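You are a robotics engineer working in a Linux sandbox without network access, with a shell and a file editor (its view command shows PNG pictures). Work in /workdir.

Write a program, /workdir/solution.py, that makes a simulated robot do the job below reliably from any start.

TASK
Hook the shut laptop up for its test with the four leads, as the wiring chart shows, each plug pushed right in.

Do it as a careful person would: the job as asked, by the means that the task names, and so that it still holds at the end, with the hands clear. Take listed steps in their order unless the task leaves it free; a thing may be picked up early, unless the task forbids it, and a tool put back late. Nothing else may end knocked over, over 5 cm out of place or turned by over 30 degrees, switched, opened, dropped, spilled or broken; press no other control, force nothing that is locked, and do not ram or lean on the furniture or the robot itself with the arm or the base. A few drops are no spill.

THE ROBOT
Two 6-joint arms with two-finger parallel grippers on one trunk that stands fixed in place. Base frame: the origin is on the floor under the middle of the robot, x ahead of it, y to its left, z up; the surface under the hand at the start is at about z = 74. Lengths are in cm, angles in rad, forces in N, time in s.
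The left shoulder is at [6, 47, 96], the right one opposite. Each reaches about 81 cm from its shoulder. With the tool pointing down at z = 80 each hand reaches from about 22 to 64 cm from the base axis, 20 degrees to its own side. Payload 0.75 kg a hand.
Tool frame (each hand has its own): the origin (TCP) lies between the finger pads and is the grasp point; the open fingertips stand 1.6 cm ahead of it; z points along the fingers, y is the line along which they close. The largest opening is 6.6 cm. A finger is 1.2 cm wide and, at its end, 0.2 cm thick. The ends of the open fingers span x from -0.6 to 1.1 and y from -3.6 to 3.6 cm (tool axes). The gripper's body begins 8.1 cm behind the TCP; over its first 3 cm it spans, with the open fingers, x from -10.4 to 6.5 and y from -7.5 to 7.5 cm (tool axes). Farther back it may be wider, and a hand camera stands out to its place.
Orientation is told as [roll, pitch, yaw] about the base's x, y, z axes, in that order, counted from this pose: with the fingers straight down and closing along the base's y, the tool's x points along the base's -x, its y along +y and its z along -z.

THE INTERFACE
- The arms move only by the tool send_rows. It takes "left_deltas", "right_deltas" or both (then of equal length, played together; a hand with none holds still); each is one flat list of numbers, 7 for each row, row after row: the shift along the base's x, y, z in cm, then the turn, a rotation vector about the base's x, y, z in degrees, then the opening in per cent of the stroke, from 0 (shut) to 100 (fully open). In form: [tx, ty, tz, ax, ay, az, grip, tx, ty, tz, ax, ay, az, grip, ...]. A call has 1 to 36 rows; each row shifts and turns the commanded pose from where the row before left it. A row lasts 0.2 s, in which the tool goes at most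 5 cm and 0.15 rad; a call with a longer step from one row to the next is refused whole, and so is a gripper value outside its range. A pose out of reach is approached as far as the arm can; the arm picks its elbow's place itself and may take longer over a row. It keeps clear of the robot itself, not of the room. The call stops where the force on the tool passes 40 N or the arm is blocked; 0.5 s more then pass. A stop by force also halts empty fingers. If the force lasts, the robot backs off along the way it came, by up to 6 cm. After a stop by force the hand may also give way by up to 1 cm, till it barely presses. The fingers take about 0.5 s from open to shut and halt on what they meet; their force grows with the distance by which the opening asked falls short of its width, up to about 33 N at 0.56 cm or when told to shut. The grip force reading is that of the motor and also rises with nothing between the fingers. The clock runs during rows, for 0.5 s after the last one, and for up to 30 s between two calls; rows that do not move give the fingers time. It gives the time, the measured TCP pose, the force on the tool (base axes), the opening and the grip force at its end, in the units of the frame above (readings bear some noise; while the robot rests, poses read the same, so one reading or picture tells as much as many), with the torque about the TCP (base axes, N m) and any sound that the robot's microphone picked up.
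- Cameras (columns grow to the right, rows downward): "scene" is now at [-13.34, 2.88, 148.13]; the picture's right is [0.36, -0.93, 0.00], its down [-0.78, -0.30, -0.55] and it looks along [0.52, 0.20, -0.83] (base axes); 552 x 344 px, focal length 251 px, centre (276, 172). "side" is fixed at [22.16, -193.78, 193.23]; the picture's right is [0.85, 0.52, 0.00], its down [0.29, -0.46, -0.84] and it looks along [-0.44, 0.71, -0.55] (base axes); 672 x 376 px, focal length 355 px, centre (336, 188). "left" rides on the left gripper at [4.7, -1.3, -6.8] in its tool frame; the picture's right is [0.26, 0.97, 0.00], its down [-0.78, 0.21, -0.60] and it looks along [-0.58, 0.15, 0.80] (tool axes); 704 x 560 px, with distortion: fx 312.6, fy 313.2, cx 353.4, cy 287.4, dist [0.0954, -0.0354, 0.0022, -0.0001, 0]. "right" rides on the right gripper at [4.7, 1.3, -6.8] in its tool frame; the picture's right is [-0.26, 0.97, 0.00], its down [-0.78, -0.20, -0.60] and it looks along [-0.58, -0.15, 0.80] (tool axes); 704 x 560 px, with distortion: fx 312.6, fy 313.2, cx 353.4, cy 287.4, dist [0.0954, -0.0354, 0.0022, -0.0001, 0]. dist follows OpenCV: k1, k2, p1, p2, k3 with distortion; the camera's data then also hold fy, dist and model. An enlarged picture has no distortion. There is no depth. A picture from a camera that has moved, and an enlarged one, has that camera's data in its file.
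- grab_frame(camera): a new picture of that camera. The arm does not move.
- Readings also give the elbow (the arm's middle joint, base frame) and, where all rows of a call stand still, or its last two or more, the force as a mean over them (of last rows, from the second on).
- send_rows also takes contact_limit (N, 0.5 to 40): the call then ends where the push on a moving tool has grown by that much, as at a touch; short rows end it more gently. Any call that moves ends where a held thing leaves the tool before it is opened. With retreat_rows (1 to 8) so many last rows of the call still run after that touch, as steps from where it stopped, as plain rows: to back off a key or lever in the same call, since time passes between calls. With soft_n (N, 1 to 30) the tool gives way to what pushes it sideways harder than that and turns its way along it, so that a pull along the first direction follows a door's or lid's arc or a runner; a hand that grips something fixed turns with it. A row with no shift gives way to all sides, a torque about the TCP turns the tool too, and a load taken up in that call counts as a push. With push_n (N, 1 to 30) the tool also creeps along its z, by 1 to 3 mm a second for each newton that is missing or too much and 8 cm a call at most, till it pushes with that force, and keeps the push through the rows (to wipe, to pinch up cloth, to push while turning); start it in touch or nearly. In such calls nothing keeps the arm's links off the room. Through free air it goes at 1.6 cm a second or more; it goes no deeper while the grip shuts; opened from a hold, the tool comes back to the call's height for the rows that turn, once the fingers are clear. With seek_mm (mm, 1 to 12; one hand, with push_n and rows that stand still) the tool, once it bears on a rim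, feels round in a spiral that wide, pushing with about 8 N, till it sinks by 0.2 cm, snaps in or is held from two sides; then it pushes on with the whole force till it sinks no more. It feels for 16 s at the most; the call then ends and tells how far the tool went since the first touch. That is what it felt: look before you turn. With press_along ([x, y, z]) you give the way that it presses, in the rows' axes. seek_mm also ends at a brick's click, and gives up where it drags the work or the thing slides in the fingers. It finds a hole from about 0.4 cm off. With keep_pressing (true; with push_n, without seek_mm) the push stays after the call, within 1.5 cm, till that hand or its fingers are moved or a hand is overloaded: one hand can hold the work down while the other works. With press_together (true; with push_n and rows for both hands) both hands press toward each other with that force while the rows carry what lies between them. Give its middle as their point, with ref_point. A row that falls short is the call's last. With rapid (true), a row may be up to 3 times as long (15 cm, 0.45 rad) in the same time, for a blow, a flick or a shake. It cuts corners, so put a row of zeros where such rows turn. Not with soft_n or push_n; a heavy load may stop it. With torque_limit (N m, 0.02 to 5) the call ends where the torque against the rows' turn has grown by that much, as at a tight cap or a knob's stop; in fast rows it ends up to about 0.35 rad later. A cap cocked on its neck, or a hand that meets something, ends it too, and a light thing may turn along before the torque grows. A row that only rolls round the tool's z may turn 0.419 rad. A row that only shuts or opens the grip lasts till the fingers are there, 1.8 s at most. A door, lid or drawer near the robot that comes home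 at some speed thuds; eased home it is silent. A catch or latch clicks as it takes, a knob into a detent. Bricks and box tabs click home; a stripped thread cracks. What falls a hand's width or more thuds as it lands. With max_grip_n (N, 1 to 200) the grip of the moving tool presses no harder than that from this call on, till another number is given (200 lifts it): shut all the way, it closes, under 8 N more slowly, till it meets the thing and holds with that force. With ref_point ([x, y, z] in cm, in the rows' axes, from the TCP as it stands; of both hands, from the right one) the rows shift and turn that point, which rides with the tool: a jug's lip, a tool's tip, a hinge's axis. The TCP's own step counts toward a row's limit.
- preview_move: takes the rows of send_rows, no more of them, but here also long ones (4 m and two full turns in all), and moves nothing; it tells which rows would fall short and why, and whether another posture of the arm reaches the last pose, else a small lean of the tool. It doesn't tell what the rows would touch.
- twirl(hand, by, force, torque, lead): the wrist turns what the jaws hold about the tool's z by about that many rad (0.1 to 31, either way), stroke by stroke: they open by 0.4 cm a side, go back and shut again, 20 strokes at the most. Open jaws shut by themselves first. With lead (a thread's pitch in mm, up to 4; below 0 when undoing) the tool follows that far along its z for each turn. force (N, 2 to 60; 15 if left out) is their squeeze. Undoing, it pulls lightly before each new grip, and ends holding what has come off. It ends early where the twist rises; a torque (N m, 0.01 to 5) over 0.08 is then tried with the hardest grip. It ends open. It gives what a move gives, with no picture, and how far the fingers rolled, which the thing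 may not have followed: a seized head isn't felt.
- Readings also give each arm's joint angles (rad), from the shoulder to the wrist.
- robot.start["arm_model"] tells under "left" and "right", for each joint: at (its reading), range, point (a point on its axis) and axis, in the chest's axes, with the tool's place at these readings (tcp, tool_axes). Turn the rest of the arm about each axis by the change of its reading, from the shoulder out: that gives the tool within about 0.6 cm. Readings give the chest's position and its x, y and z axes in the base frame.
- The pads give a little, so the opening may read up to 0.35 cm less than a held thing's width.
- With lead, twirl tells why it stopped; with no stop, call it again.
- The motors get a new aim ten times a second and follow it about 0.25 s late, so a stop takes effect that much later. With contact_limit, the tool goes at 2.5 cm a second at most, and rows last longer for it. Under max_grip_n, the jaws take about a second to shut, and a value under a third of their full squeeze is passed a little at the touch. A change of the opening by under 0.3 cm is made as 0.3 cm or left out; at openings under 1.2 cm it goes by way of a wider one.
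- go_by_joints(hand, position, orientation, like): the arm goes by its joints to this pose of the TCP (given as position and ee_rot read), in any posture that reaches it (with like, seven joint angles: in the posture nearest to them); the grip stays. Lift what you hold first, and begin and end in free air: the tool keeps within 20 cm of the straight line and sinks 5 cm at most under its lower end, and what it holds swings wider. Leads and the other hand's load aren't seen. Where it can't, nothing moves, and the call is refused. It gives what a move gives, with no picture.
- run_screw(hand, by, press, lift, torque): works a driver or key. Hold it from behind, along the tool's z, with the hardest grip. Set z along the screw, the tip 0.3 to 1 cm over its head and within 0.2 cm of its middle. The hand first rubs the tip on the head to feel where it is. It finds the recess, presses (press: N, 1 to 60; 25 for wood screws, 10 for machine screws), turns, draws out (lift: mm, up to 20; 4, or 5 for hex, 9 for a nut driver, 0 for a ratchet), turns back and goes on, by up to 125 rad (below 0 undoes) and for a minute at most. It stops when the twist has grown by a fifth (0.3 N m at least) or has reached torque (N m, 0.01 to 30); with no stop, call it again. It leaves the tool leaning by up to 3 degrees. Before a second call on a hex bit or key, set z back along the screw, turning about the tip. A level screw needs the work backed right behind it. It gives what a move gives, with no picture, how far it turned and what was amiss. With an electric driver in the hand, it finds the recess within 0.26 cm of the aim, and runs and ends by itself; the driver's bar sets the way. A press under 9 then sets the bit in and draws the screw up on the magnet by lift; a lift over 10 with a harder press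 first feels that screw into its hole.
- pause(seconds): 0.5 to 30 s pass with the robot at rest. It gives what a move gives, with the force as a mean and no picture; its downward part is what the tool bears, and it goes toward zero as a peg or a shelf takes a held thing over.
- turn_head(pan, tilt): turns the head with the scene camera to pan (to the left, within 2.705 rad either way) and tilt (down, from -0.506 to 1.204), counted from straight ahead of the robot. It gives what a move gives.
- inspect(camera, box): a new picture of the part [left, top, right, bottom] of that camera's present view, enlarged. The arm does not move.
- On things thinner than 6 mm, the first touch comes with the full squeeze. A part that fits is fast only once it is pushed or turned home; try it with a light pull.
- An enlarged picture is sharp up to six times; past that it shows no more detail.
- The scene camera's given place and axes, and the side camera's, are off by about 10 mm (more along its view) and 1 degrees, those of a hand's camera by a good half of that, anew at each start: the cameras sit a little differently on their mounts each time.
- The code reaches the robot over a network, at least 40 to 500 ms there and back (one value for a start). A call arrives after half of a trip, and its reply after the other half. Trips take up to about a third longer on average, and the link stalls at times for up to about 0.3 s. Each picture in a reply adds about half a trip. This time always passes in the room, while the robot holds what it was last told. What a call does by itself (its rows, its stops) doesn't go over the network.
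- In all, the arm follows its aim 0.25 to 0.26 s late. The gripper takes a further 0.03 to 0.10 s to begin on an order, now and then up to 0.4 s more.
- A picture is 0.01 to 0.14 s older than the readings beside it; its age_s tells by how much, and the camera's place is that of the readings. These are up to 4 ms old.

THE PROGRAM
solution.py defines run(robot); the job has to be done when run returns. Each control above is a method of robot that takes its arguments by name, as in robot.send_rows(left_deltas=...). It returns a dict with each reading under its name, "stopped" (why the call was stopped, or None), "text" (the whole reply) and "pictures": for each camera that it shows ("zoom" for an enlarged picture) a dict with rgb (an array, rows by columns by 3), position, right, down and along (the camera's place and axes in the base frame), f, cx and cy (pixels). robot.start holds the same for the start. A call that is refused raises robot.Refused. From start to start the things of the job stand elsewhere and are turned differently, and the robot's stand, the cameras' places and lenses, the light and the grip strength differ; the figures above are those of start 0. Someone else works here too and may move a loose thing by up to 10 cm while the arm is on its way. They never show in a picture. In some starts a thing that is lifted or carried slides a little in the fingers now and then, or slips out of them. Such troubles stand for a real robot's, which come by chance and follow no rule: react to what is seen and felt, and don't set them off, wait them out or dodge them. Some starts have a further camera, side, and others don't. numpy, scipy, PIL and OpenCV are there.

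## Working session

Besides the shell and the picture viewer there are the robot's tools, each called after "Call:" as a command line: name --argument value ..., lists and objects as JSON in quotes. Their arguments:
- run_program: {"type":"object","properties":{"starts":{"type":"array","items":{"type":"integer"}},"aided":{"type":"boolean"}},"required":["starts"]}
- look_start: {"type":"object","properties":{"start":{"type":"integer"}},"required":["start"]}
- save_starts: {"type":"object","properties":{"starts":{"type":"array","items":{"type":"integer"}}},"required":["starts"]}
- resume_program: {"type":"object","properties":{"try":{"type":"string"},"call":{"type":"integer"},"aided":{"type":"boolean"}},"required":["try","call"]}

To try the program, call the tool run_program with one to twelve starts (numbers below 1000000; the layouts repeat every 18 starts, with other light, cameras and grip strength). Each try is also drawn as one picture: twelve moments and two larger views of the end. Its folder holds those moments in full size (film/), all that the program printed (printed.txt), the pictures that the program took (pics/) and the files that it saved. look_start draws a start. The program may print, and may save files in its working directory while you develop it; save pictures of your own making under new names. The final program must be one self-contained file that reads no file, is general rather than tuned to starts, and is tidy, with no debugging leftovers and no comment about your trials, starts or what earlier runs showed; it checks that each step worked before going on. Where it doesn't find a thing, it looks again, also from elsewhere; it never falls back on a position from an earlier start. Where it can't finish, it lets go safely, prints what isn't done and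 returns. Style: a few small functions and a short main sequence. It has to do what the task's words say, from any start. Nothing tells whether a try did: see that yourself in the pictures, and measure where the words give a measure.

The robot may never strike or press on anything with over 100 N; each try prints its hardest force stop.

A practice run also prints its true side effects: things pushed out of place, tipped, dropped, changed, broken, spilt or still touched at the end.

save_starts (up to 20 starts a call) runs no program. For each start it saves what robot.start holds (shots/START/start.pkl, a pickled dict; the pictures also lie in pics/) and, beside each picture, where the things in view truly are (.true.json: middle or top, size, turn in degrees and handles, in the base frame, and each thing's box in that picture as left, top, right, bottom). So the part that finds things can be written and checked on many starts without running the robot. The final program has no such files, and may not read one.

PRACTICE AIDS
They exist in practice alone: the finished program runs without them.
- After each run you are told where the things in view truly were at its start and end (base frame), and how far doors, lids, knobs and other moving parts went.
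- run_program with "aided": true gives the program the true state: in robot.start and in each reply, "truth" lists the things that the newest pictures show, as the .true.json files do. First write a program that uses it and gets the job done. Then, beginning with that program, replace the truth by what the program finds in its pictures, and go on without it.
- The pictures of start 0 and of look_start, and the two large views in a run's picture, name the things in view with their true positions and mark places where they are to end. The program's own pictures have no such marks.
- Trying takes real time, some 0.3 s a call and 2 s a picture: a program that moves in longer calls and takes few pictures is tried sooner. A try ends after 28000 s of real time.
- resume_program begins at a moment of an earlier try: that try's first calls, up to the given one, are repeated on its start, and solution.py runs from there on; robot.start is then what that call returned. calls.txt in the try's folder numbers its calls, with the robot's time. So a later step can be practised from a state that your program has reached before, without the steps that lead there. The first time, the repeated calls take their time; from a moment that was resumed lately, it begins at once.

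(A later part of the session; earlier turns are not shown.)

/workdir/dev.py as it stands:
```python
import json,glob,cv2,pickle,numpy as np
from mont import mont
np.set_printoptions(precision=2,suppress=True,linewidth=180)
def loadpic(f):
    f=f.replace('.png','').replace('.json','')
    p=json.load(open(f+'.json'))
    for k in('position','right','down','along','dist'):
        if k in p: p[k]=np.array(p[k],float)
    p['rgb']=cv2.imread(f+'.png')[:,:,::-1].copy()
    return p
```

```bash
cd /workdir && ls && wc -l src/*.py && cat build.py && cat exp/hooks.py && cat src/01_geom.py src/02_fit.py
```

```text
build.py
dev.py
devlib.py
exp
fingfit.py
fingfit2.py
kin.py
lib0.py
modeldev.py
mont.py
parfit.py
pics
runs
shots
solution.py
src
start0
t1.py
t10.py
t11.py
t2.py
t3.py
t4.py
t5.py
t6.py
t7.py
t8.py
t9.py
v
  124 src/01_geom.py
  152 src/02_fit.py
   93 src/03_model.py
  121 src/045_find.py
  138 src/04_arm.py
  110 src/05_hand.py
  143 src/06_skills.py
   64 src/09_main.py
  945 total
import glob,sys
s=''.join(open(f).read() for f in sorted(glob.glob('/workdir/src/*.py')))
for f in sys.argv[1:]: s+='\n\n'+open(f).read()
open('/workdir/solution.py','w').write(s)
import pickle,time,os
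np.set_printoptions(precision=2,suppress=True,linewidth=200)
NT=[0];SAVE=[True]
def trace(tag,view,pose,solids,others,match):
    NT[0]+=1
    if not SAVE[0]: return
    im=(255*(view.rgb[:,:,::-1]/255.)**.7).astype(np.uint8).copy()
    edges=visible_edges(view,pose,solids,others)
    if len(edges):
        _,off,cl=find_steps(view,pose,edges,3)
        for (u,v),o,c in zip(view.pixels(apply(pose,edges[:,:3])),off,cl):
            cv2.circle(im,(int(round(u)),int(round(v))),1,(0,255,0) if abs(o)<2 and c>.15 else (0,0,255),-1)
    if view.size[1]>400: im=im[::-1,::-1].copy()
    cv2.putText(im,'%d %s %.2f'%(NT[0],tag,match),(5,18),0,.6,(0,255,255),2)
    cv2.imwrite('t%03d_%s.jpg'%(NT[0],tag),im)
def g6(g): return '[%5.2f %5.2f %5.2f|%4.1f %4.1f %4.1f]'%(*g[:3],*(g[3:]/DEG))

TRUTH=[[]]
class Spy:
    def __init__(s,r): s.r=r;s.start=r.start;s.Refused=r.Refused
    def __getattr__(s,n):
        f=getattr(s.r,n)
        def g(**k):
            r=f(**k)
            if r.get('pictures') and r.get('truth'): TRUTH[0]=r['truth']
            return r
        return g
LOG=open('log.txt','w') if SAVE[0] and os.path.basename(os.getcwd())!='workdir' else None
_print=print
def note(*a):
    if LOG: _print('[%d]'%NT[0],*a,file=LOG,flush=True)
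def print(*a):
    _print(*a);note('!!',*a)
def heard(h): return {k:v for k,v in h.reply.items() if not k.startswith(('left','right','chest','head','t','stopped','pict'))}
import itertools

import cv2
import numpy as np
from scipy.spatial import ConvexHull
from scipy.spatial.transform import Rotation

X, Y, Z = np.eye(3)
DEG = np.pi / 180


# ---------------------------------------------------------------- poses (4 x 4, cm)

def frame(position=(0, 0, 0), rotation=np.eye(3)):
    pose = np.eye(4)
    pose[:3, :3], pose[:3, 3] = rotation, position
    return pose


def turn(vector):
    return Rotation.from_rotvec(vector).as_matrix()


def apply(pose, points):
    return np.asarray(points) @ pose[:3, :3].T + pose[:3, 3]


def gap(goal, pose):
    """Shift and rotation vector that lead from pose to goal."""
    spin = Rotation.from_matrix(goal[:3, :3] @ pose[:3, :3].T).as_rotvec()
    return np.r_[goal[:3, 3] - pose[:3, 3], spin]


def moved(pose, step):
    return frame(pose[:3, 3] + step[:3], turn(step[3:]) @ pose[:3, :3])


def raised(pose, height):
    return frame(Z * height) @ pose


def heading(pose):
    return np.arctan2(pose[1, 0], pose[0, 0])


def level(position, direction=0.0):
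    return frame(position, turn(Z * direction))


inv, norm = np.linalg.inv, np.linalg.norm


def unit(vectors):
    return vectors / np.maximum(norm(vectors, axis=-1, keepdims=True), 1e-9)


# ---------------------------------------------------------------- convex solids and their outlines

METAL = (np.nan,) * 3


def tone(rgb):
    return np.log(np.asarray(rgb, np.float32) + 20)


class Solid:
    """A convex body of one colour (METAL: of any), with sample points along its edges."""

    def __init__(self, corners, colour, weight=1.0, spacing=0.25):
        hull = ConvexHull(corners)
        self.colour, self.weight = tone(colour), weight
        self.corners, self.middle = hull.points, hull.points.mean(0)
        self.planes = np.unique(hull.equations.round(6), axis=0)
        rows = []
        for face, side in itertools.product(range(len(hull.simplices)), range(3)):
            other = hull.neighbors[face, side]
            left, right = hull.equations[[face, other], :3]
            if other < face or left @ right > 0.99999:
                continue
            a, b = hull.points[np.delete(hull.simplices[face], side)]
            count = int(norm(b - a) / spacing) + 1
            for share in (np.arange(count) + 0.5) / count:
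                rows.append(np.r_[a + share * (b - a), unit(b - a), left, right, norm(b - a) / count])
        self.samples = np.array(rows)

    def outline(self, eye):
        """Points, outward directions and lengths of the outline as seen from eye."""
        point, along, left, right, length = np.split(self.samples, [3, 6, 9, 12], axis=1)
        ray = point - eye
        rim = (ray * left).sum(1) * (ray * right).sum(1) < 0
        out = unit(np.cross(along[rim], ray[rim]))
        out *= np.sign((out * (point[rim] - self.middle)).sum(1))[:, None]
        return point[rim], out, length[rim, 0]

    def heights(self, points):
        """How far each point lies outside each face."""
        return points @ self.planes[:, :3].T + self.planes[:, 3]

    def reach(self, eye, rays):
        """How far each ray runs till it meets the solid; inf where it misses."""
        slope = rays @ self.planes[:, :3].T + 1e-12
        way = -self.heights(eye) / slope
        enter = np.where(slope < 0, way, 0).max(1)
        leave = np.where(slope > 0, way, np.inf).min(1)
        return np.where(enter < leave, np.maximum(enter, 0), np.inf)


def box(xs, ys, zs, radius=0.0):
    """Corner points of a box, its edges rounded by radius."""
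    low, high = np.sort([xs, ys, zs], axis=1).T
    signs = np.array(list(itertools.product((-1, 1), repeat=3)))
    core = (low + high) / 2 + signs * ((high - low) / 2 - radius)
    if not radius:
        return core
    fan = unit(np.array([v for v in itertools.product(range(3), repeat=3) if max(v) == 2], float))
    return (core[:, None] + signs[:, None] * fan * radius).reshape(-1, 3)


def section(x, width, height, y=0.0, z=0.0):
    """A rectangle across the x axis; a circle of that width where height is None."""
    if height is None:
        angles = np.arange(20) * np.pi / 10
        return np.array([(x, y + width / 2 * np.cos(a), z + width / 2 * np.sin(a)) for a in angles])
    return np.array([(x, y + a * width / 2, z + b * height / 2) for a in (-1, 1) for b in (-1, 1)])


# ---------------------------------------------------------------- fitting solids to a picture

class View:
    """A picture without distortion. pose is the camera's pose as the robot tells it."""

    def __init__(self, picture):
        self.rgb, self.f = picture["rgb"], picture["f"]
        self.centre = np.array([picture["cx"], picture["cy"]]) - 0.5
        if picture.get("dist") is not None:
            lens, plain = (np.array([[self.f, 0, self.centre[0]], [0, fy, self.centre[1]], [0, 0, 1]])
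                           for fy in (picture["fy"], self.f))
            self.rgb = cv2.undistort(self.rgb, lens, np.array(picture["dist"]), None, plain)[20:-20, 24:-24]
            self.centre -= (24, 20)
        axes = np.array([picture["right"], picture["down"], picture["along"]]).T
        self.pose = frame(picture["position"], Rotation.from_matrix(axes).as_matrix())
        self.size = np.array(self.rgb.shape[1::-1])
        self.tones = cv2.GaussianBlur(tone(self.rgb), (0, 0), 0.8)

    def pixels(self, points):
        return self.centre + self.f * points[..., :2] / np.maximum(points[..., 2:], 0.3)

    def tones_at(self, pixels):
        return cv2.remap(self.tones, pixels.astype(np.float32), None, cv2.INTER_LINEAR, None, cv2.BORDER_REPLICATE)

    def shows(self, points, border=2):
        pixels = self.pixels(points)
        return (points[..., 2] > 0.5) & ((pixels > border) & (pixels < self.size - border)).all(-1)


def visible_edges(view, pose, solids, others=()):
    """The outline points of solids (at pose, in the camera's frame) that should stand out.

    others are (pose, solids) pairs that hide them or lie behind them. Each row holds the point,
    its outward direction, the expected change of tone outward, a weight, and whether the
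    change may as well go the other way."""
    eye = inv(pose)[:3, 3]
    rows = []
    for solid in solids:
        if solid.weight:
            point, out, length = solid.outline(eye)
            rows.append(np.c_[point, out, np.tile(solid.colour, (len(point), 1)), length * solid.weight])
    rows = np.vstack(rows)
    rows = rows[view.shows(apply(pose, rows[:, :3]))]
    rays = apply(pose, rows[:, :3] + 0.02 * rows[:, 3:6])
    nearest, behind = np.full(len(rows), np.inf), np.full((len(rows), 3), np.nan)
    for place, group in [(pose, solids), *others]:
        local = unit(rays) @ place[:3, :3]
        for solid in group:
            way = solid.reach(inv(place)[:3, 3], local)
            behind[way < nearest] = solid.colour
            nearest = np.minimum(nearest, way)
    either = np.isnan(behind - rows[:, 6:9])[:, 0]
    rows[:, 6:9] = np.nan_to_num(behind - rows[:, 6:9], nan=1.0)
    return np.c_[rows, either][(nearest > norm(rays, axis=1) - 0.15) & (norm(rows[:, 6:9], axis=1) > 0.5)]


def find_steps(view, pose, edges, span):
    """For each edge point: its normal in the picture, the offset to the best step in tone
    within span pixels, and how clear that step is (0 to 1)."""
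    points = apply(pose, edges[:, :3])
    pixels = view.pixels(points)
    normal = unit(view.pixels(points + 0.01 * edges[:, 3:6] @ pose[:3, :3].T) - pixels)
    offsets = np.arange(-int(span) - 3, int(span) + 4)
    profile = 0
    for aside in (-1.5, 0, 1.5):
        grid = (pixels + aside * normal[:, ::-1] * (1, -1))[:, None] + offsets[:, None] * normal[:, None]
        profile = profile + (view.tones_at(grid) * unit(edges[:, None, 6:9])).sum(2) / 3
    rise = profile[:, 2:] - profile[:, :-2]
    rise = np.where(edges[:, 10:], abs(rise), rise)
    before, here, after = rise[:, :-2], rise[:, 1:-1], rise[:, 2:]
    clear = np.where((here >= before) & (here > after), np.tanh(np.clip(here - 0.04, 0, None) / 0.25), 0)
    where = offsets[2:-2] + 0.5 * (before - after) / np.minimum(before - 2 * here + after, -1e-6)
    best = np.arange(len(edges)), (clear * np.exp(-(offsets[2:-2] / span) ** 2)).argmax(1)
    return normal, np.clip(where[best], -span - 2, span + 2), clear[best]


def shifted(pose, step, pivot):
    """pose after a small step of its own frame about pivot."""
    rotation = turn(step[3:])
    return pose @ frame(step[:3] + pivot - rotation @ pivot, rotation)


def edge_equations(view, pose, edges, span, pivot):
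    """Rows and right side (cm) that tie a step about pivot to the edges found, with weights."""
    normal, offset, clear = find_steps(view, pose, edges, span)
    points = apply(pose, edges[:, :3])
    pull = np.c_[normal, -(normal * points[:, :2]).sum(1) / points[:, 2]] @ pose[:3, :3]
    scale = points[:, 2] / view.f
    rows = np.c_[pull, np.cross(edges[:, :3] - pivot, pull)]
    return rows, offset * scale, scale, clear * edges[:, 9] / (0.02 ** 2 + (0.7 * scale) ** 2)


def refine(view, guess, edges, spread, pivot, spans, step=np.zeros(6)):
    """The step from guess that lays edges on the picture; spread is how far guess may be off."""
    for span in spans:
        rows, want, scale, weight = edge_equations(view, shifted(guess, step, pivot), edges, span, pivot)
        change = np.zeros(6)
        for width in (1.0, 0.6, 0.4):
            miss = (want - rows @ change) / (scale * max(width * span, 1.0))
            trust = weight / (1 + miss ** 2) ** 2 / max(1, span / 3) ** 2
            change = np.linalg.solve(rows.T * trust @ rows + np.diag(spread ** -2.0),
                                     rows.T * trust @ want - step / spread ** 2)
        step = step + change
    return step


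def agreement(view, pose, edges):
    """The share of edges that the picture shows where pose puts them."""
    if len(edges) < 10:
        return 0.0
    _, offset, clear = find_steps(view, pose, edges, 3)
    weight = edges[:, 9] / apply(pose, edges[:, :3])[:, 2]
    return float(weight @ ((abs(offset) < 2) * np.minimum(1, 3 * clear)) / weight.sum())


def rough_steps(view, guess, edges, spread, pivot, blur, count=6000, keep=6):
    """The most promising of many random steps, judged on a blurred picture."""
    random = np.random.default_rng(0)
    soft = cv2.GaussianBlur(view.tones, (0, 0), blur)
    slopes = np.stack(np.gradient(soft, axis=(1, 0)), -2) * blur
    weight = edges[:, 9] / apply(guess, edges[:, :3])[:, 2]
    edges = edges[random.choice(len(edges), 250, p=weight / weight.sum())]
    wanted = find_steps(view, guess, edges, 1)[0][:, :, None] * unit(edges[:, None, 6:9])
    steps = random.normal(size=(count, 6)) * spread
    arms = edges[:, :3] - pivot
    points = apply(guess, pivot + steps[:, None, :3] + arms @ turn(steps[:, 3:]).transpose(0, 2, 1))
    u, v = np.clip(view.pixels(points), 0, view.size - 1).astype(int).transpose(2, 0, 1)
    merit = np.tanh(np.einsum("nkij,kij->nk", slopes[v, u], wanted) / 0.25) * view.shows(points)
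    return steps[np.argsort(-merit.sum(1))[:keep]]


def fit(view, guess, solids, spread, pivot=np.zeros(3), others=(), search=0, span=1.0):
    """The pose of solids in the camera's frame, and how well the picture agrees with it.

    With search (a blur in pixels) the guess need only be rough."""
    spread = np.asarray(spread, float)
    edges = visible_edges(view, guess, solids, others)
    if len(edges) < 10:
        return guess, 0.0
    starts = [np.zeros(6)]
    if search:
        starts += list(rough_steps(view, guess, edges, spread, pivot, search))
    tries = [refine(view, guess, edges, spread, pivot, np.maximum(span * np.array([14, 10, 7, 5, 3]), 3), step) for step in starts]
    step = max(tries, key=lambda step: agreement(view, shifted(guess, step, pivot), edges))
    pose = shifted(guess, step, pivot)
    edges = visible_edges(view, pose, solids, others)
    if len(edges) < 10:
        return guess, 0.0
    pose = shifted(guess, refine(view, guess, edges, spread, pivot, (5, 3, 2, 2), step), pivot)
    return pose, agreement(view, pose, edges)
```

```bash
cd /workdir && cat src/03_model.py src/045_find.py src/04_arm.py
```

```text
# ---------------------------------------------------------------- the shapes of the things
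# The board's frame lies on the middle of its top: x away from the robot, y to the left.
# A plug's frame lies on the front of its body, a socket's on its mouth; x is the way in.

BODY, CONE = 2.8, 1.0
MIDDLE = frame((-BODY / 2, 0, 0))
BLACK, BEIGE, WOOD = (40, 40, 42), (175, 162, 135), (105, 75, 55)


class Lead:
    """A kind of lead: its colour, its plugs' body (width, height), tip and socket's mouth."""

    def __init__(self, name, colour, body, tip, mouth):
        self.name, self.colour, self.mouth = name, colour, mouth
        (self.width, self.height), (wide, high, self.tip) = body, tip
        nose = section(self.tip, wide - 0.26, high and high - 0.26)
        self.solids = [
            Solid(box((-BODY, 0), (-body[0] / 2, body[0] / 2), (-body[1] / 2, body[1] / 2), 0.2), colour, 1, 0.1),
            Solid(np.vstack([section(-BODY, 0.77, None), section(-BODY - CONE, 0.53, None)]), colour, 1, 0.1),
            Solid(np.vstack([section(0, wide, high), section(self.tip - 0.17, wide, high), nose]), METAL, 0.5, 0.1),
            Solid(np.vstack([section(-BODY - CONE - d, 0.42, None) for d in (0, 0.5)]), colour, 0, 9)]


POWER = Lead("black power", (45, 43, 46), (1.29, 1.2), (0.55, None, 1.0), (0.55, None))
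NETWORK = Lead("yellow network", (215, 175, 30), (1.48, 1.3), (1.18, 0.79, 1.3), (1.22, 0.8))
DATA = Lead("blue data", (45, 100, 185), (1.69, 1.0), (1.22, 0.45, 0.9), (1.3, 0.52))
VIDEO = Lead("red video", (205, 50, 45), (1.99, 1.1), (1.41, 0.44, 0.9), (1.43, 0.45))
LEADS = [POWER, NETWORK, DATA, VIDEO]


class Socket:
    def __init__(self, name, lead, x, y, z):
        self.name, self.lead, self.pose = name, lead, frame((x, y, z))
        wide, high = lead.mouth
        self.solids = [
            Solid(np.vstack([section(x - d, wide + 0.1, high and high + 0.1, y, z) for d in (0, 0.004)]), (170,) * 3, 0),
            Solid(np.vstack([section(x - d, wide, high, y, z) for d in (0, 0.008)]), (35, 32, 30), 3, 0.1)]


SOCKETS = {name: Socket(name, *rest) for name, *rest in [
    ("laptop POWER", POWER, -3.5, 8.1, 3.3), ("laptop NETWORK", NETWORK, -3.5, 2.7, 3.3),
    ("laptop DATA", DATA, -3.5, -2.7, 3.3), ("laptop VIDEO", VIDEO, -3.5, -8.1, 3.3),
    ("12 V", POWER, 5.8, 38.9, 3.77), ("19 V", POWER, 5.8, 34.1, 3.77),
    ("PORT 1", NETWORK, 5.8, 26.2, 3.47), ("PORT 2", NETWORK, 5.8, 22.6, 3.47), ("PORT 3", NETWORK, 5.8, 19.0, 3.47),
    ("DATA", DATA, 5.8, -20.2, 3.47), ("CHARGE", DATA, 5.8, -25.0, 3.47),
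    ("IN 1", VIDEO, 5.8, -34.1, 3.47), ("IN 2", VIDEO, 5.8, -38.9, 3.47)]}


def brackets(xs, ys, length, thickness, height):
    """The corner brackets whose outsides span xs and ys."""
    for (x, inward_x), (y, inward_y) in itertools.product(zip(xs, (1, -1)), zip(ys, (1, -1))):
        for deep, wide in ((length, thickness), (thickness, length)):
            corners = box((x, x + inward_x * deep), (y, y + inward_y * wide), (0, height))
            yield Solid(corners, (35, 35, 36), 1 if inward_x > 0 else 0.2)


def device_solids(y, width, height, colour):
    return [Solid(box((5.8, 15.8), (y - width / 2, y + width / 2), (0, height), 0.3), colour, 0.3),
            *brackets((5.28, 16.32), (y - width / 2 - 0.52, y + width / 2 + 0.52), 1.9, 0.5, 2.1)]


GROUND = [Solid(box((-22, 24), (-60, 60), (-2, -0.8)), WOOD, 0, 50),
          Solid(box((-17, 17), (-44, 44), (-0.8, 0)), BEIGE, 0.3, 0.5)]
LAPTOP = [Solid(box((-3.5, 15.5), (-14, 14), (2.4, 5.4), 0.4), (55, 58, 66), 0.3),
          Solid(box((-3.02, 15.02), (-13.52, 13.52), (0, 2.4)), (60, 57, 55)),
          Solid(box((2.6, 6), (-3.5, 3.5), (5.3, 5.41)), (245, 238, 175), 0.3),
          *brackets((-4.22, 16.22), (-14.72, 14.72), 3.1, 0.7, 3.26)]
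DEVICES = [*device_solids(36.5, 11.2, 6.6, (95, 108, 120)), *device_solids(22.6, 12.4, 5.8, (35, 65, 120)),
           *device_solids(-22.6, 11.2, 6.0, (200, 200, 200)), *device_solids(-36.5, 11.2, 5.9, (45, 45, 50)),
           Solid(box((11, 12.5), (-26.2, -19), (6, 11.8)), (170, 175, 185), 0, 9),
           Solid(box((11.5, 15), (-42.8, -30.2), (5.9, 14.6)), (25, 25, 25), 0, 9)]
BENCH = GROUND + LAPTOP + DEVICES + [solid for socket in SOCKETS.values() for solid in socket.solids]


# Slices through a finger in the tool's frame: x, z, and the inner and outer y beyond the opening.
FINGER_END = [(0.68, 1.7, 0, 0.18), (-0.31, 1.68, 0, 0.18)]
FINGER_ROOT = [(1.62, -3, 0.5, 2.27), (-1.97, -3, 0.46, 2.27)]
FINGER_SHANK = [(2, -8, 0.9, 3.4), (-3.7, -8, 0.9, 3.4)]
FINGER_HUMP = [(2.3, -3.8, 0.57, 2.4), (2.95, -4.9, 0.68, 2.4), (3.2, -8, 0.95, 2.4), (0, -8, 0.95, 2.4)]


def finger_solids(opening):
    parts = [(FINGER_END + FINGER_ROOT, 1, 0.1), (FINGER_ROOT + FINGER_SHANK, 0, 9), (FINGER_ROOT[:1] + FINGER_HUMP, 0, 9)]
    return [Solid([(x, side * (y + opening / 2), z) for x, z, *ys in slices for y in ys], BLACK, weight, spacing)
            for side in (1, -1) for slices, weight, spacing in parts]


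def finger_points(opening):
    """Points along the outer edges of both fingers."""
    slices = np.vstack([*np.linspace(FINGER_END, FINGER_ROOT, 6), *np.linspace(FINGER_ROOT, FINGER_SHANK, 4), FINGER_HUMP])
    return np.array([(x, side * (y + opening / 2), z) for x, z, _, y in slices for side in (1, -1)])


# ---------------------------------------------------------------- finding the board and the plugs

TABLE_Z = 74.0
CELL = 0.125
MAP = np.stack(np.meshgrid(np.arange(-24, 8, CELL), np.arange(-58, 58, CELL), [0.6], indexing="ij"), -1)[:, :, 0]


def rough_board(view):
    """The board's pose in the base frame at which its pattern of colours suits the picture best."""
    points = np.array(list(itertools.product(np.arange(-19, 18, 2.5), np.arange(-47, 48, 2.5), [50.0])))
    drops = np.array([solid.reach(points, -Z[None]) for solid in BENCH])
    points[:, 2] -= drops.min(0)
    wanted = np.array([solid.colour for solid in BENCH])[drops.argmin(0)]
    places = [level((x, y, TABLE_Z + 0.8), direction * DEG)
              for x in np.arange(28, 68, 1.5) for y in np.arange(-27, 27, 1.5) for direction in range(-12, 13, 4)]
    seen = view.tones_at(view.pixels(np.array([apply(inv(view.pose) @ place, points) for place in places])))
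    seen = unit((seen - seen.mean(1, keepdims=True)).reshape(len(places), -1))
    return places[np.argmax(seen @ (wanted - wanted.mean(0)).ravel())]


def colour_map(view, board, blocks):
    """For each cell of MAP the lead whose colour it has; -1 for none, -2 where it isn't seen.

    board is the bench's pose in the camera's frame, blocks are (pose, solids) that stand on it."""
    points, eye = apply(board, MAP), inv(board)[:3, 3]
    hidden = (~view.shows(points)).astype(np.uint8)
    for pose, solids in blocks:
        for solid in solids:
            rays = apply(pose, solid.corners) - eye
            shadow = eye + rays * (eye[2] - 0.6) / np.maximum(-rays[:, 2:], 0.5)
            cells = ((shadow - MAP[0, 0])[:, 1::-1] / CELL).astype(np.int32)
            cv2.fillConvexPoly(hidden, cv2.convexHull(cells), 1)
    hidden = cv2.dilate(hidden, np.ones((3, 3))) > 0
    tones = view.tones_at(view.pixels(points))
    on_board = ~hidden & (abs(MAP[..., 0]) < 17) & (abs(MAP[..., 1]) < 44)
    if on_board.any():
        tones += tone(BEIGE) - np.median(tones[on_board], axis=0)
    colours = tone([lead.colour for lead in LEADS] + [BEIGE, WOOD, np.multiply(BEIGE, 0.6)])
    misfit = norm((tones[:, :, None] - colours) @ (np.eye(3) - 0.2), axis=-1).argmin(-1)
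    return np.where(hidden, -2, np.where(misfit < len(LEADS), misfit, -1))


def thick_spots(mask):
    """The middles of the parts of mask that are thicker than a cable."""
    depth = cv2.GaussianBlur(cv2.distanceTransform(mask.astype(np.uint8), cv2.DIST_L2, 5) * CELL, (0, 0), 2)
    for _ in range(6):
        row, column = np.unravel_index(depth.argmax(), depth.shape)
        if depth[row, column] < 0.33:
            break
        yield MAP[row, column]
        cv2.circle(depth, (int(column), int(row)), int(2 / CELL), 0, -1)


def plugs_in(view, board, lead, colours):
    """The poses of the plugs of lead that lie on the board or the table, each with its match."""
    spread = (0.5, 0.5, 0.1, 0.03, 0.03, 0.25)
    for x, y, _ in thick_spots(colours == LEADS.index(lead)):
        floor = 0 if abs(x) < 17.5 and abs(y) < 44.5 else -0.8
        guesses = [level((x, y, floor + lead.height / 2), angle * DEG) @ inv(MIDDLE) for angle in range(0, 360, 30)]
        tries = [fit(view, board @ guess, lead.solids, spread, MIDDLE[:3, 3], [(board, GROUND)], span=0.7)
                 for guess in guesses]
        pose, match = max(tries, key=lambda one: one[1])
        trace("found", view, pose, lead.solids, [(board, GROUND)], match)
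        if match > 0.55:
            yield inv(board) @ pose, match


class Overview:
    """What the head's camera sees of the bench while the arms are out of the way."""

    def __init__(self, robot):
        self.robot, self.seen, self.board, self.maps = robot, None, None, []

    def find_board(self):
        """The board's pose in the base frame, levelled about the camera."""
        for pan in (0.0, 0.3, -0.3):
            if pan or self.seen is None:
                self.robot.turn_head(pan=pan, tilt=0.87)
            self.view = view = View(self.robot.grab_frame(camera="scene")["pictures"]["scene"])
            guess = inv(view.pose) @ rough_board(view)
            pose, match = fit(view, guess, BENCH, (2, 2, 2, 0.015, 0.015, 0.04), search=2, span=0.5)
            trace("board", view, pose, BENCH, (), match)
            if match > 0.55:
                self.seen, eye = view.pose @ pose, view.pose[:3, 3]
                upright = turn(np.cross(self.seen[:3, 2], Z))
                self.board = level(eye + upright @ (self.seen[:3, 3] - eye), heading(self.seen))
                return
        raise Trouble("the board is not to be seen")

    def zoom(self, point, width):
        """An enlarged view of about that many cm around a point of the board's frame."""
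        middle = apply(inv(self.view.pose) @ self.seen, point)
        half = self.view.size / self.view.size[0] * width / 2 * self.view.f / middle[2]
        centre = np.clip(self.view.pixels(middle), half, self.view.size - half)
        corners = np.r_[centre - half, centre + half].astype(int).tolist()
        return View(self.robot.inspect(camera="scene", box=corners)["pictures"]["zoom"])

    def loose_plugs(self, lead, plugged):
        """The poses of the loose plugs of lead, the clearest first."""
        self.find_board()
        blocks = [(np.eye(4), LAPTOP + DEVICES), *((socket.pose, socket.lead.solids) for socket in plugged)]
        self.clutter, found = np.zeros(MAP.shape[:2], bool), []
        for y in (31, 0, -31):
            view = self.zoom((-5, y, 0), 48)
            board, match = fit(view, inv(view.pose) @ self.seen, BENCH, [0.5] * 3 + [0.01] * 3, search=4)
            trace("zoom", view, board, BENCH, (), match)
            colours = colour_map(view, board, blocks)
            self.clutter |= (colours >= 0) & (colours != LEADS.index(lead))
            found += plugs_in(view, board, lead, colours)
        poses = []
        for pose, _ in sorted(found, key=lambda one: -one[1]):
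            if all(norm(gap(pose @ MIDDLE, other @ MIDDLE)[:3]) > 1.3 for other in poses):
                poses.append(pose)
        return poses

    def clutter_at(self, pose):
        """How many square cm of other leads lie where a plug at pose and the fingers would be."""
        local = apply(inv(pose), MAP[self.clutter])
        return ((abs(local[:, 0] + 1.3) < 3) & (abs(local[:, 1]) < 2.2)).sum() * CELL ** 2


# ---------------------------------------------------------------- one arm

JOINTS = [0, 1, 3, 4, 5, 6]
STROKE = 6.6
DOWN = np.diag([-1.0, 1.0, -1.0])
STICKING = np.array([4.5, 11.5, 7.5, 1.5, 1.5, 3.5]) / 1000
STIFFNESS = np.array([90, 250, 220, 62, 115, 40]) * 100


class Trouble(Exception):
    """A step did not work out."""


class Chain:
    """The kinematics of an arm."""

    def __init__(self, start, side):
        model, chest = start["arm_model"][side], np.array(start["chest position"])
        self.at, self.limits = np.array(model["at"])[JOINTS], np.array(model["range"])[JOINTS].T
        self.points, self.axes = np.array(model["point"])[JOINTS] + chest, unit(np.array(model["axis"])[JOINTS])
        self.tool = frame(model["tcp"] + chest, Rotation.from_matrix(np.transpose(model["tool_axes"])).as_matrix())

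    def forward(self, angles):
        """The tool's pose and its Jacobian."""
        pose, points, axes = np.eye(4), [], []
        for point, axis, spin in zip(self.points, self.axes, turn(self.axes * (angles - self.at)[:, None])):
            points.append(apply(pose, point))
            axes.append(pose[:3, :3] @ axis)
            pose = pose @ frame(point - spin @ point, spin)
        pose = pose @ self.tool
        return pose, np.vstack([np.cross(axes, pose[:3, 3] - points).T, np.transpose(axes)])

    def solve(self, goal, angles):
        """Joint angles near the given ones that reach goal, or come nearest to it."""
        for _ in range(40):
            pose, jacobian = self.forward(angles)
            step = np.linalg.lstsq(jacobian, gap(goal, pose), rcond=None)[0]
            angles = angles + step / max(1, abs(step).max() / 0.3)
            if abs(step).max() < 1e-5:
                break
        return angles

    def posture(self, goal):
        """The joint angles for goal with the elbow up, and how far (rad) they keep from all limits."""
        way, ahead = goal[:3, 3] - self.points[1], -goal[:3, 0]
        waist = -np.arctan2(way[1], way[0])
        angles = self.solve(goal, np.array([waist, 0.4, 1.2, 0, 1.4, waist + np.arctan2(ahead[1], ahead[0])]))
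        angles = (angles + np.pi) % (2 * np.pi) - np.pi
        if norm(gap(goal, self.forward(angles)[0])) > 0.01:
            return angles, -1.0
        return angles, min(*(angles - self.limits[0]), *(self.limits[1] - angles), angles[4], 1.9 - abs(angles[3]))


class Arm:
    """Moves a soft arm whose joints stick. Poses here are those that its motors tell."""

    def __init__(self, robot, side):
        self.robot, self.side, self.chain = robot, side, Chain(robot.start, side)
        self.grip = 100.0
        self.read(robot.start)
        self.restart_aim()

    def read(self, reply):
        self.reply, self.opening = reply, reply[f"{self.side}_grip_width"]
        self.angles = np.array(reply[f"{self.side}_joint angles"])[JOINTS]
        self.pose, self.jacobian = self.chain.forward(self.angles)

    def restart_aim(self):
        self.aim = self.angles
        self.lag = np.c_[np.zeros(6), STICKING]
        self.doubt = np.array([np.diag([0.02, 0.3 * band]) ** 2 for band in STICKING])

    def rows_to(self, aim, speed):
        """Rows that lead the command in a straight line to the pose of the joint angles aim."""
        step = gap(self.chain.forward(aim)[0], self.chain.forward(self.aim)[0])
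        count = int(max(norm(step[:3]) / 0.2 / speed, norm(step[3:]) / min(0.14, speed * 0.012))) + 1
        self.aim = aim
        return [[*step[:3] / count, *step[3:] / count / DEG, self.grip]] * count

    def send(self, aims, speed=10.0, rest=0):
        rows = [row for aim in aims for row in self.rows_to(aim, speed)] + [[0] * 6 + [self.grip]] * rest
        for first in range(0, len(rows), 36):
            deltas = np.ravel(rows[first:first + 36]).tolist()
            self.read(self.robot.send_rows(**{f"{self.side}_deltas": deltas}))
            if self.reply["stopped"]:
                self.restart_aim()
                raise Trouble(f"the {self.side} arm was stopped: {self.reply['stopped']}")

    def step_to(self, goal, speed=10.0):
        """One move to goal. Each joint's aim is set beyond it by the lag seen so far."""
        before, target = self.angles, self.chain.solve(goal, self.angles)
        way = np.sign(target - before) * (abs(target - before) > 0.0008)
        middle = target + self.lag[:, 0]
        self.send([middle, middle + way * self.lag[:, 1]], speed)
        self.learn_lag(self.angles - before, way)

    def sweep(self, goals, speed):
        """A long move through goals, on which the wrist turns the way that its joints allow."""
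        aims, pose, angles = [], self.pose, self.angles
        for goal in goals:
            target, margin = self.chain.posture(goal)
            if margin < 0:
                raise Trouble(f"the {self.side} arm does not reach that far")
            count = int(max(norm(gap(goal, pose)[:3]) / 4.5, abs(target - angles).max() / 0.13)) + 1
            for share in np.arange(1, count + 1) / count:
                between = angles + share * (target - angles)
                straight = self.chain.forward(between)[0]
                straight[:3, 3] = pose[:3, 3] + share * (goal[:3, 3] - pose[:3, 3])
                exact = self.chain.solve(straight, between)
                aims.append((exact if abs(exact - between).max() < 0.4 else between) + self.lag[:, 0])
            pose, angles = goal, target
        self.send(aims, speed)
        self.doubt[:, 0, 0] += 0.01 ** 2

    def press(self, goal, force):
        """Aim for goal and push there with force (N, base axes), without giving way sideways."""
        target = self.chain.solve(goal, self.angles)
        way = np.clip((target - self.angles) / 0.003, -1, 1)
        self.send([target + self.lag[:, 0] + way * self.lag[:, 1] + force @ self.jacobian[:3] / STIFFNESS], 4, rest=2)

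    def learn_lag(self, change, way):
        """A Kalman filter for each joint's sag and for the band in which it sticks."""
        for joint, (lag, doubt) in enumerate(zip(self.lag, self.doubt)):
            doubt += np.diag([0.001 + 0.02 * norm(change), 0.0002]) ** 2
            if way[joint] or abs(change[joint]) > 0.002:
                effect = np.array([1, np.sign(change[joint]) if abs(change[joint]) > 0.002 else way[joint]])
                surprise = self.aim[joint] - self.angles[joint] - effect @ lag
                doubt[0, 0] += max(0, abs(surprise) - 0.012) ** 2
                gain = doubt @ effect / (effect @ doubt @ effect + 0.0025 ** 2)
                lag += gain * surprise
                doubt -= np.outer(gain, effect @ doubt)
            lag[1] = np.clip(lag[1], 0.3 * STICKING[joint], 2.5 * STICKING[joint])

    def set_opening(self, opening):
        self.grip = float(np.clip(100 * opening / STROKE, 0, 100))
        self.send([], rest=3)
```

```bash
cd /workdir && cat src/05_hand.py src/06_skills.py src/09_main.py; cat devlib.py
```

```text
# ---------------------------------------------------------------- an arm with its camera

CLOSE_UP = [212, 150, 492, 373]
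PALM = np.array([*itertools.product(np.linspace(-10.4, 6.5, 8), np.linspace(-7.5, 7.5, 7), [-8.1]), (5.5, 0, -6)])


def tool_pose(position, lean=0.0, direction=0.0):
    """The tool with its fingers down and leaning forward; direction 0 looks along x."""
    return level(position, direction) @ frame(rotation=turn(-Y * lean) @ DOWN)


class Hand(Arm):
    """An arm that finds out by its camera where it truly is. Poses are in the board's frame."""

    def __init__(self, robot, side, overview):
        super().__init__(robot, side)
        self.overview, self.sign = overview, 1 if side == "left" else -1
        self.mount, self.lens = inv(self.pose) @ View(robot.start["pictures"][side]).pose, np.eye(4)
        self.error, self.looked_from = np.zeros(6), np.eye(4)
        self.lead, self.held = None, None

    @property
    def tool(self):
        return moved(inv(self.overview.board) @ self.pose, self.error)

    def told(self, goal):
        """What the motors tell when the tool is at goal."""
        return self.overview.board @ moved(goal, -self.error)

    def ease(self, goal, opening):
        """How well the tool can be at goal: above 0 where it is in reach and clear of the devices."""
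        margin = min(self.chain.posture(self.told(goal))[1] - 0.06, 0.25)
        if margin < 0:
            return margin
        points = apply(goal, np.vstack([PALM, finger_points(opening)]))
        return min(margin, *(0.3 * (solid.heights(points).max(1).min() - 0.15) for solid in LAPTOP + DEVICES))

    def go(self, goal, within=np.inf, speed=8.0):
        """Move to goal, and correct till the tool is within that many cm of it."""
        for _ in range(5):
            self.step_to(self.told(goal), speed)
            if norm(gap(goal, self.tool) * (1, 1, 1, 3, 3, 3)) < within:
                break

    def travel(self, *goals):
        self.sweep([self.told(goal) for goal in goals], 9 if self.lead else 20)
        self.go(goals[-1])

    def park(self):
        rise = [raised(self.pose, 7)] if self.pose[2, 3] < TABLE_Z + 18 else []
        self.sweep(rise + [tool_pose((24, 58 * self.sign, TABLE_Z + 30))], 22)

    def picture(self):
        return View(self.robot.grab_frame(camera=self.side)["pictures"][self.side])

    def close_up(self):
        return View(self.robot.inspect(camera=self.side, box=CLOSE_UP)["pictures"]["zoom"])

    def calibrate(self):
        """Find the camera's place on the hand by its view of the fingers over the bare board."""
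        backdrop = [(np.eye(4), [Solid(box((-99, 99), (-99, 99), (30, 31)), BEIGE, 0, 200)])]
        self.grip = 60.0
        for x, y in ((-13, 7), (-14, 11), (-16, 3)):
            place = tool_pose((x, y * self.sign, 8))
            self.travel(raised(place, 6), place)
            view, fingers = self.picture(), finger_solids(self.opening)
            pose, match = fit(view, inv(self.mount), fingers, [0.5] * 3 + [0.005] * 3, self.mount[:3, 3], backdrop, 4)
            trace("calibrate", view, pose, fingers, backdrop, match)
            if match > 0.7:
                self.mount, self.lens = inv(pose), frame(rotation=self.close_up().pose[:3, :3].T @ view.pose[:3, :3])
                return self.locate()
        raise Trouble(f"the {self.side} camera does not show the fingers")

    def locate(self):
        """Correct the tool's pose by a view of the bench; return that view."""
        view, tool, camera = self.picture(), self.tool, inv(self.mount)
        others = [(camera, finger_solids(self.opening))] + ([(camera @ self.held, self.lead.solids)] if self.lead else [])
        way = norm(gap(self.pose, self.looked_from) * (1, 1, 1, 15, 15, 15))
        for doubt in (min(0.15 + 0.03 * way, 0.8), 1.5):
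            spread = [doubt] * 3 + [min(0.05 * doubt, 0.05)] * 3
            pose, match = fit(view, camera @ inv(tool), BENCH, spread, tool[:3, 3], others, 5 * (doubt > 0.3))
            trace("locate", view, pose, BENCH, others, match)
            if match > 0.5:
                self.error = gap(inv(pose) @ camera, inv(self.overview.board) @ self.pose)
                self.looked_from = self.pose
                return view
        raise Trouble(f"the {self.side} camera does not show the bench")

    def spot(self, lead, guess, spread, view=None, search=0):
        """The pose of the plug near guess, from view or else from a close-up."""
        camera = inv(self.mount) if view else self.lens @ inv(self.mount)
        view, board = view or self.close_up(), camera @ inv(self.tool)
        others = [(camera, finger_solids(self.opening)), (board, BENCH)]
        for widen, blur in ((1, search), (2, 6)):
            pose, match = fit(view, board @ guess, lead.solids, widen * np.array(spread), MIDDLE[:3, 3], others, blur)
            trace("plug", view, pose, lead.solids, others, match)
            if match > 0.6:
                return inv(board) @ pose
        raise Trouble(f"the {lead.name} plug is not where it was expected")

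    def held_plug(self):
        """Look where the plug in the fingers is."""
        if abs(self.opening - self.lead.width) > 0.4:
            raise Trouble(f"the {self.lead.name} plug is not in the fingers")
        self.locate()
        pose = self.spot(self.lead, self.tool @ self.held, (0.15, 0.07, 0.15, 0.02, 0.05, 0.02))
        self.held = inv(self.tool) @ pose
        return pose


# ---------------------------------------------------------------- choosing a hand and a grasp

ROOM = 1.3
CARRY_Z = 6.5


def grasp(lead, lean):
    """The tool's pose in the plug's frame: fingers on its sides, the camera over its cable."""
    pose = tool_pose((0, 0, 0), lean * DEG)
    pose[:3, 3] = np.array([-2.05, 0, 0.17 - lead.height / 2]) - pose[:3, :3] @ (0.68, 0, 1.7)
    return pose


def grasps(lead):
    """The grasps that serve to plug in, the best first."""
    return [grasp(lead, lean) for lean in (18, 24, 12, 30)]


def best_way(hands, lead, poses, choices):
    """The hand and grasp that suit all these poses of a plug best, and how well."""
    best = -1.0, None, None
    for (rank, choice), hand in itertools.product(enumerate(choices), hands):
        ease = min(hand.ease(pose @ choice, lead.width + ROOM) for pose in poses)
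        if ease > 0 and ease * 0.9 ** rank > best[0]:
            best = ease * 0.9 ** rank, hand, choice
    return best


def relay_place(hand, hands, socket):
    """A free place on the board to which hand can bring its plug, and from which it can be plugged in."""
    lead, choices = socket.lead, grasps(socket.lead)
    ways = [(other, choice) for choice in choices[:2] for other in hands
            if other.ease(socket.pose @ choice, lead.width) > 0]

    def cost(place):
        return 3 * hand.overview.clutter_at(place) + 0.1 * norm(gap(place, socket.pose)[:2]) + abs(heading(place))

    places = [level((x, y, lead.height / 2), angle * DEG)
              for x in (-8, -10, -12) for y in range(-20, 21, 2) for angle in (0, -30, 30)]
    for least in (0.1, 0.0):
        for place in sorted(places, key=cost):
            if hand.ease(place @ inv(hand.held), lead.width + ROOM) > least and any(
                    other.ease(place @ choice, lead.width + ROOM) > least for other, choice in ways):
                return place
    raise Trouble(f"no hand can bring the {lead.name} plug to {socket.name}")


# ---------------------------------------------------------------- handling a plug

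def pick(hand, lead, pose, choice):
    """Grip the plug that lies near pose."""
    hand.grip = 100 * (lead.width + ROOM) / STROKE
    hand.travel(raised(pose @ choice, 11), raised(pose @ choice, 6))
    pose = hand.spot(lead, pose, (0.5, 0.5, 0.1, 0.03, 0.03, 0.1), hand.locate(), search=4)
    for height in (3, 1.4, 1.4, 1.4, 0, 0, 0):
        goal = raised(pose @ choice, height)
        if height < 3 and norm(gap(goal, hand.tool)[:3]) < (0.25 if height else 0.15):
            continue
        hand.go(goal, 0.15)
        before = hand.tool
        view = hand.locate()
        pose = hand.spot(lead, hand.tool @ inv(before) @ pose, (0.2, 0.2, 0.12, 0.03, 0.03, 0.04), view)
    note("pick", g6(gap(pose @ choice, hand.tool)))
    hand.lead, hand.held = lead, inv(hand.tool) @ pose
    hand.held[1, 3] = 0
    hand.set_opening(0)
    hand.held_plug()
    note("held", hand.opening, g6(gap(choice @ hand.held, np.eye(4))))


def carry(hand, goal):
    """Bring the plug over goal, around the laptop's corner."""
    start, hold = hand.tool @ hand.held, inv(hand.held)
    start, goal = (level((*pose[:2, 3], CARRY_Z), heading(pose)) for pose in (start, goal))
    front, back = sorted((start, goal), key=lambda pose: pose[0, 3])
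    corner = level((front[0, 3], back[1, 3], CARRY_Z), (heading(start) + heading(goal)) / 2)
    round_about = min(abs(start[1, 3]), abs(goal[1, 3])) < 18 and hand.ease(corner @ hold, 0) > 0
    hand.travel(*(pose @ hold for pose in [start] + [corner] * round_about + [goal]))
    hand.held_plug()


def let_go(hand):
    lead, hand.lead = hand.lead, None
    hand.set_opening(lead.width + 1.0)


def put_down(hand, place):
    carry(hand, place)
    for height in (1.5, 0.4, 0.05):
        hand.go(raised(place, height) @ inv(hand.held), 0.2, speed=5)
        hand.held_plug()
    let_go(hand)


def before(socket, distance):
    """The plug's pose with its tip that far before the socket's mouth."""
    return socket.pose @ frame((-socket.lead.tip - distance, 0, 0))


def line_up(hand, socket):
    """Bring the tip to just before the socket's mouth."""
    tip = frame((socket.lead.tip, 0, 0))
    for distance in (1.8, 0.9) + (0.4,) * 7:
        hand.go(before(socket, distance) @ inv(hand.held), 0.1 if distance < 1 else 0.4, speed=5)
        miss = gap(socket.pose, hand.held_plug() @ tip)
        note("line", g6(miss))
        if distance < 0.5 and norm(miss[1:3]) < 0.09 and norm(miss[3:]) < 1.5 * DEG:
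            return


def push_home(hand, socket):
    """Push harder step by step. True once the plug's body has met the socket and stays there."""
    tip, home = socket.lead.tip, False
    for depth, force in ((0.25 - tip, 0), (-0.4, 3), (0, 8), (0, 14), (0, 20), (0, 26), (0, 31), (0, 35)):
        hand.press(hand.told(socket.pose @ frame((depth, 0, 0)) @ inv(hand.held)), force * hand.overview.board[:3, 0])
        miss = gap(socket.pose, hand.held_plug())
        note("push", force, g6(miss), hand.reply.get(hand.side + "_mean force"), heard(hand))
        if miss[0] < 0.15 and home:
            break
        home = miss[0] < 0.15
        if force and miss[0] > tip - 0.15:
            break
    hand.press(hand.pose, 3 * hand.overview.board[:3, 0])
    return home


def plug_in(hand, socket):
    """Plug the held plug into socket, let go of it and see that it stays."""
    carry(hand, before(socket, 2.3))
    for _ in range(3):
        line_up(hand, socket)
        if push_home(hand, socket):
            let_go(hand)
            hand.locate()
            miss = gap(socket.pose, hand.spot(socket.lead, socket.pose, (0.2, 0.1, 0.1, 0.02, 0.03, 0.02)))
            note("released", g6(miss))
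            if miss[0] < 0.18:
                return
            raise Trouble(f"the plug came back out of {socket.name}")
        hand.go(before(socket, 1.0) @ inv(hand.held), 0.5, speed=3)
    raise Trouble(f"the plug does not go into {socket.name}")


# ---------------------------------------------------------------- the job

WIRING = ["19 V", "laptop POWER", "IN 2", "laptop VIDEO", "PORT 2", "laptop NETWORK", "DATA", "laptop DATA"]


def free_hand(hand):
    """After a trouble: lay down what the hand still holds."""
    if hand.lead and hand.opening > 0.6:
        try:
            pose = hand.tool @ hand.held
            put_down(hand, level((min(pose[0, 3], -9 if abs(pose[1, 3]) < 18 else 0), pose[1, 3], hand.lead.height / 2)))
        except Trouble as trouble:
            print(trouble)
    if hand.lead:
        let_go(hand)


def fetch_and_plug(hands, socket, plugged):
    """One go at filling socket. False if the plug has only been passed on to where a hand can use it."""
    lead, overview = socket.lead, hands[0].overview
    poses = overview.loose_plugs(lead, plugged)[:2 - sum(other.lead is lead for other in plugged)]
    note("loose", [(p[:3, 3].round(1).tolist(), round(heading(p) / DEG)) for p in poses])
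    if not poses:
        raise Trouble(f"no loose {lead.name} plug is to be seen")
    pose = max(poses, key=lambda pose: pose[0, 3])
    _, hand, choice = best_way(hands, lead, [pose, socket.pose], grasps(lead))
    if not hand:
        _, hand, choice = best_way(hands, lead, [pose], grasps(lead))
    if not hand:
        raise Trouble(f"no hand reaches the {lead.name} plug")
    try:
        pick(hand, lead, pose, choice)
        if hand.ease(socket.pose @ inv(hand.held), lead.width) > -0.03:
            plug_in(hand, socket)
            return True
        put_down(hand, relay_place(hand, hands, socket))
        return False
    finally:
        free_hand(hand)
        hand.park()


def run(robot):
    overview = Overview(robot)
    hands = [Hand(robot, side, overview) for side in ("left", "right")]
    for hand in hands:
        hand.park()
    overview.find_board()
    for hand in hands:
        hand.calibrate()
        hand.park()
    plugged = []
    for socket in (SOCKETS[name] for name in WIRING):
        for _ in range(6):
            note("==", socket.name)
            try:
                if fetch_and_plug(hands, socket, plugged):
                    plugged.append(socket)
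                    break
            except Trouble as trouble:
                print(trouble)
    print("not done:", [name for name in WIRING if SOCKETS[name] not in plugged])
import glob
for f in sorted(glob.glob('/workdir/src/*.py')): exec(open(f).read())
exec(open('/workdir/exp/hooks.py').read());SAVE[0]=False
from dev import *
def draw(view,pose,solids,others=(),im=None):
    if im is None: im=(255*(view.rgb[:,:,::-1]/255.)**.7).astype(np.uint8).copy()
    edges=visible_edges(view,pose,solids,others)
    if len(edges):
        _,off,cl=find_steps(view,pose,edges,3)
        for (u,v),o,c in zip(view.pixels(apply(pose,edges[:,:3])),off,cl):
            im[int(round(v)),int(round(u))]=(0,255,0) if abs(o)<2 and c>.15 else (0,0,255)
    return im
```

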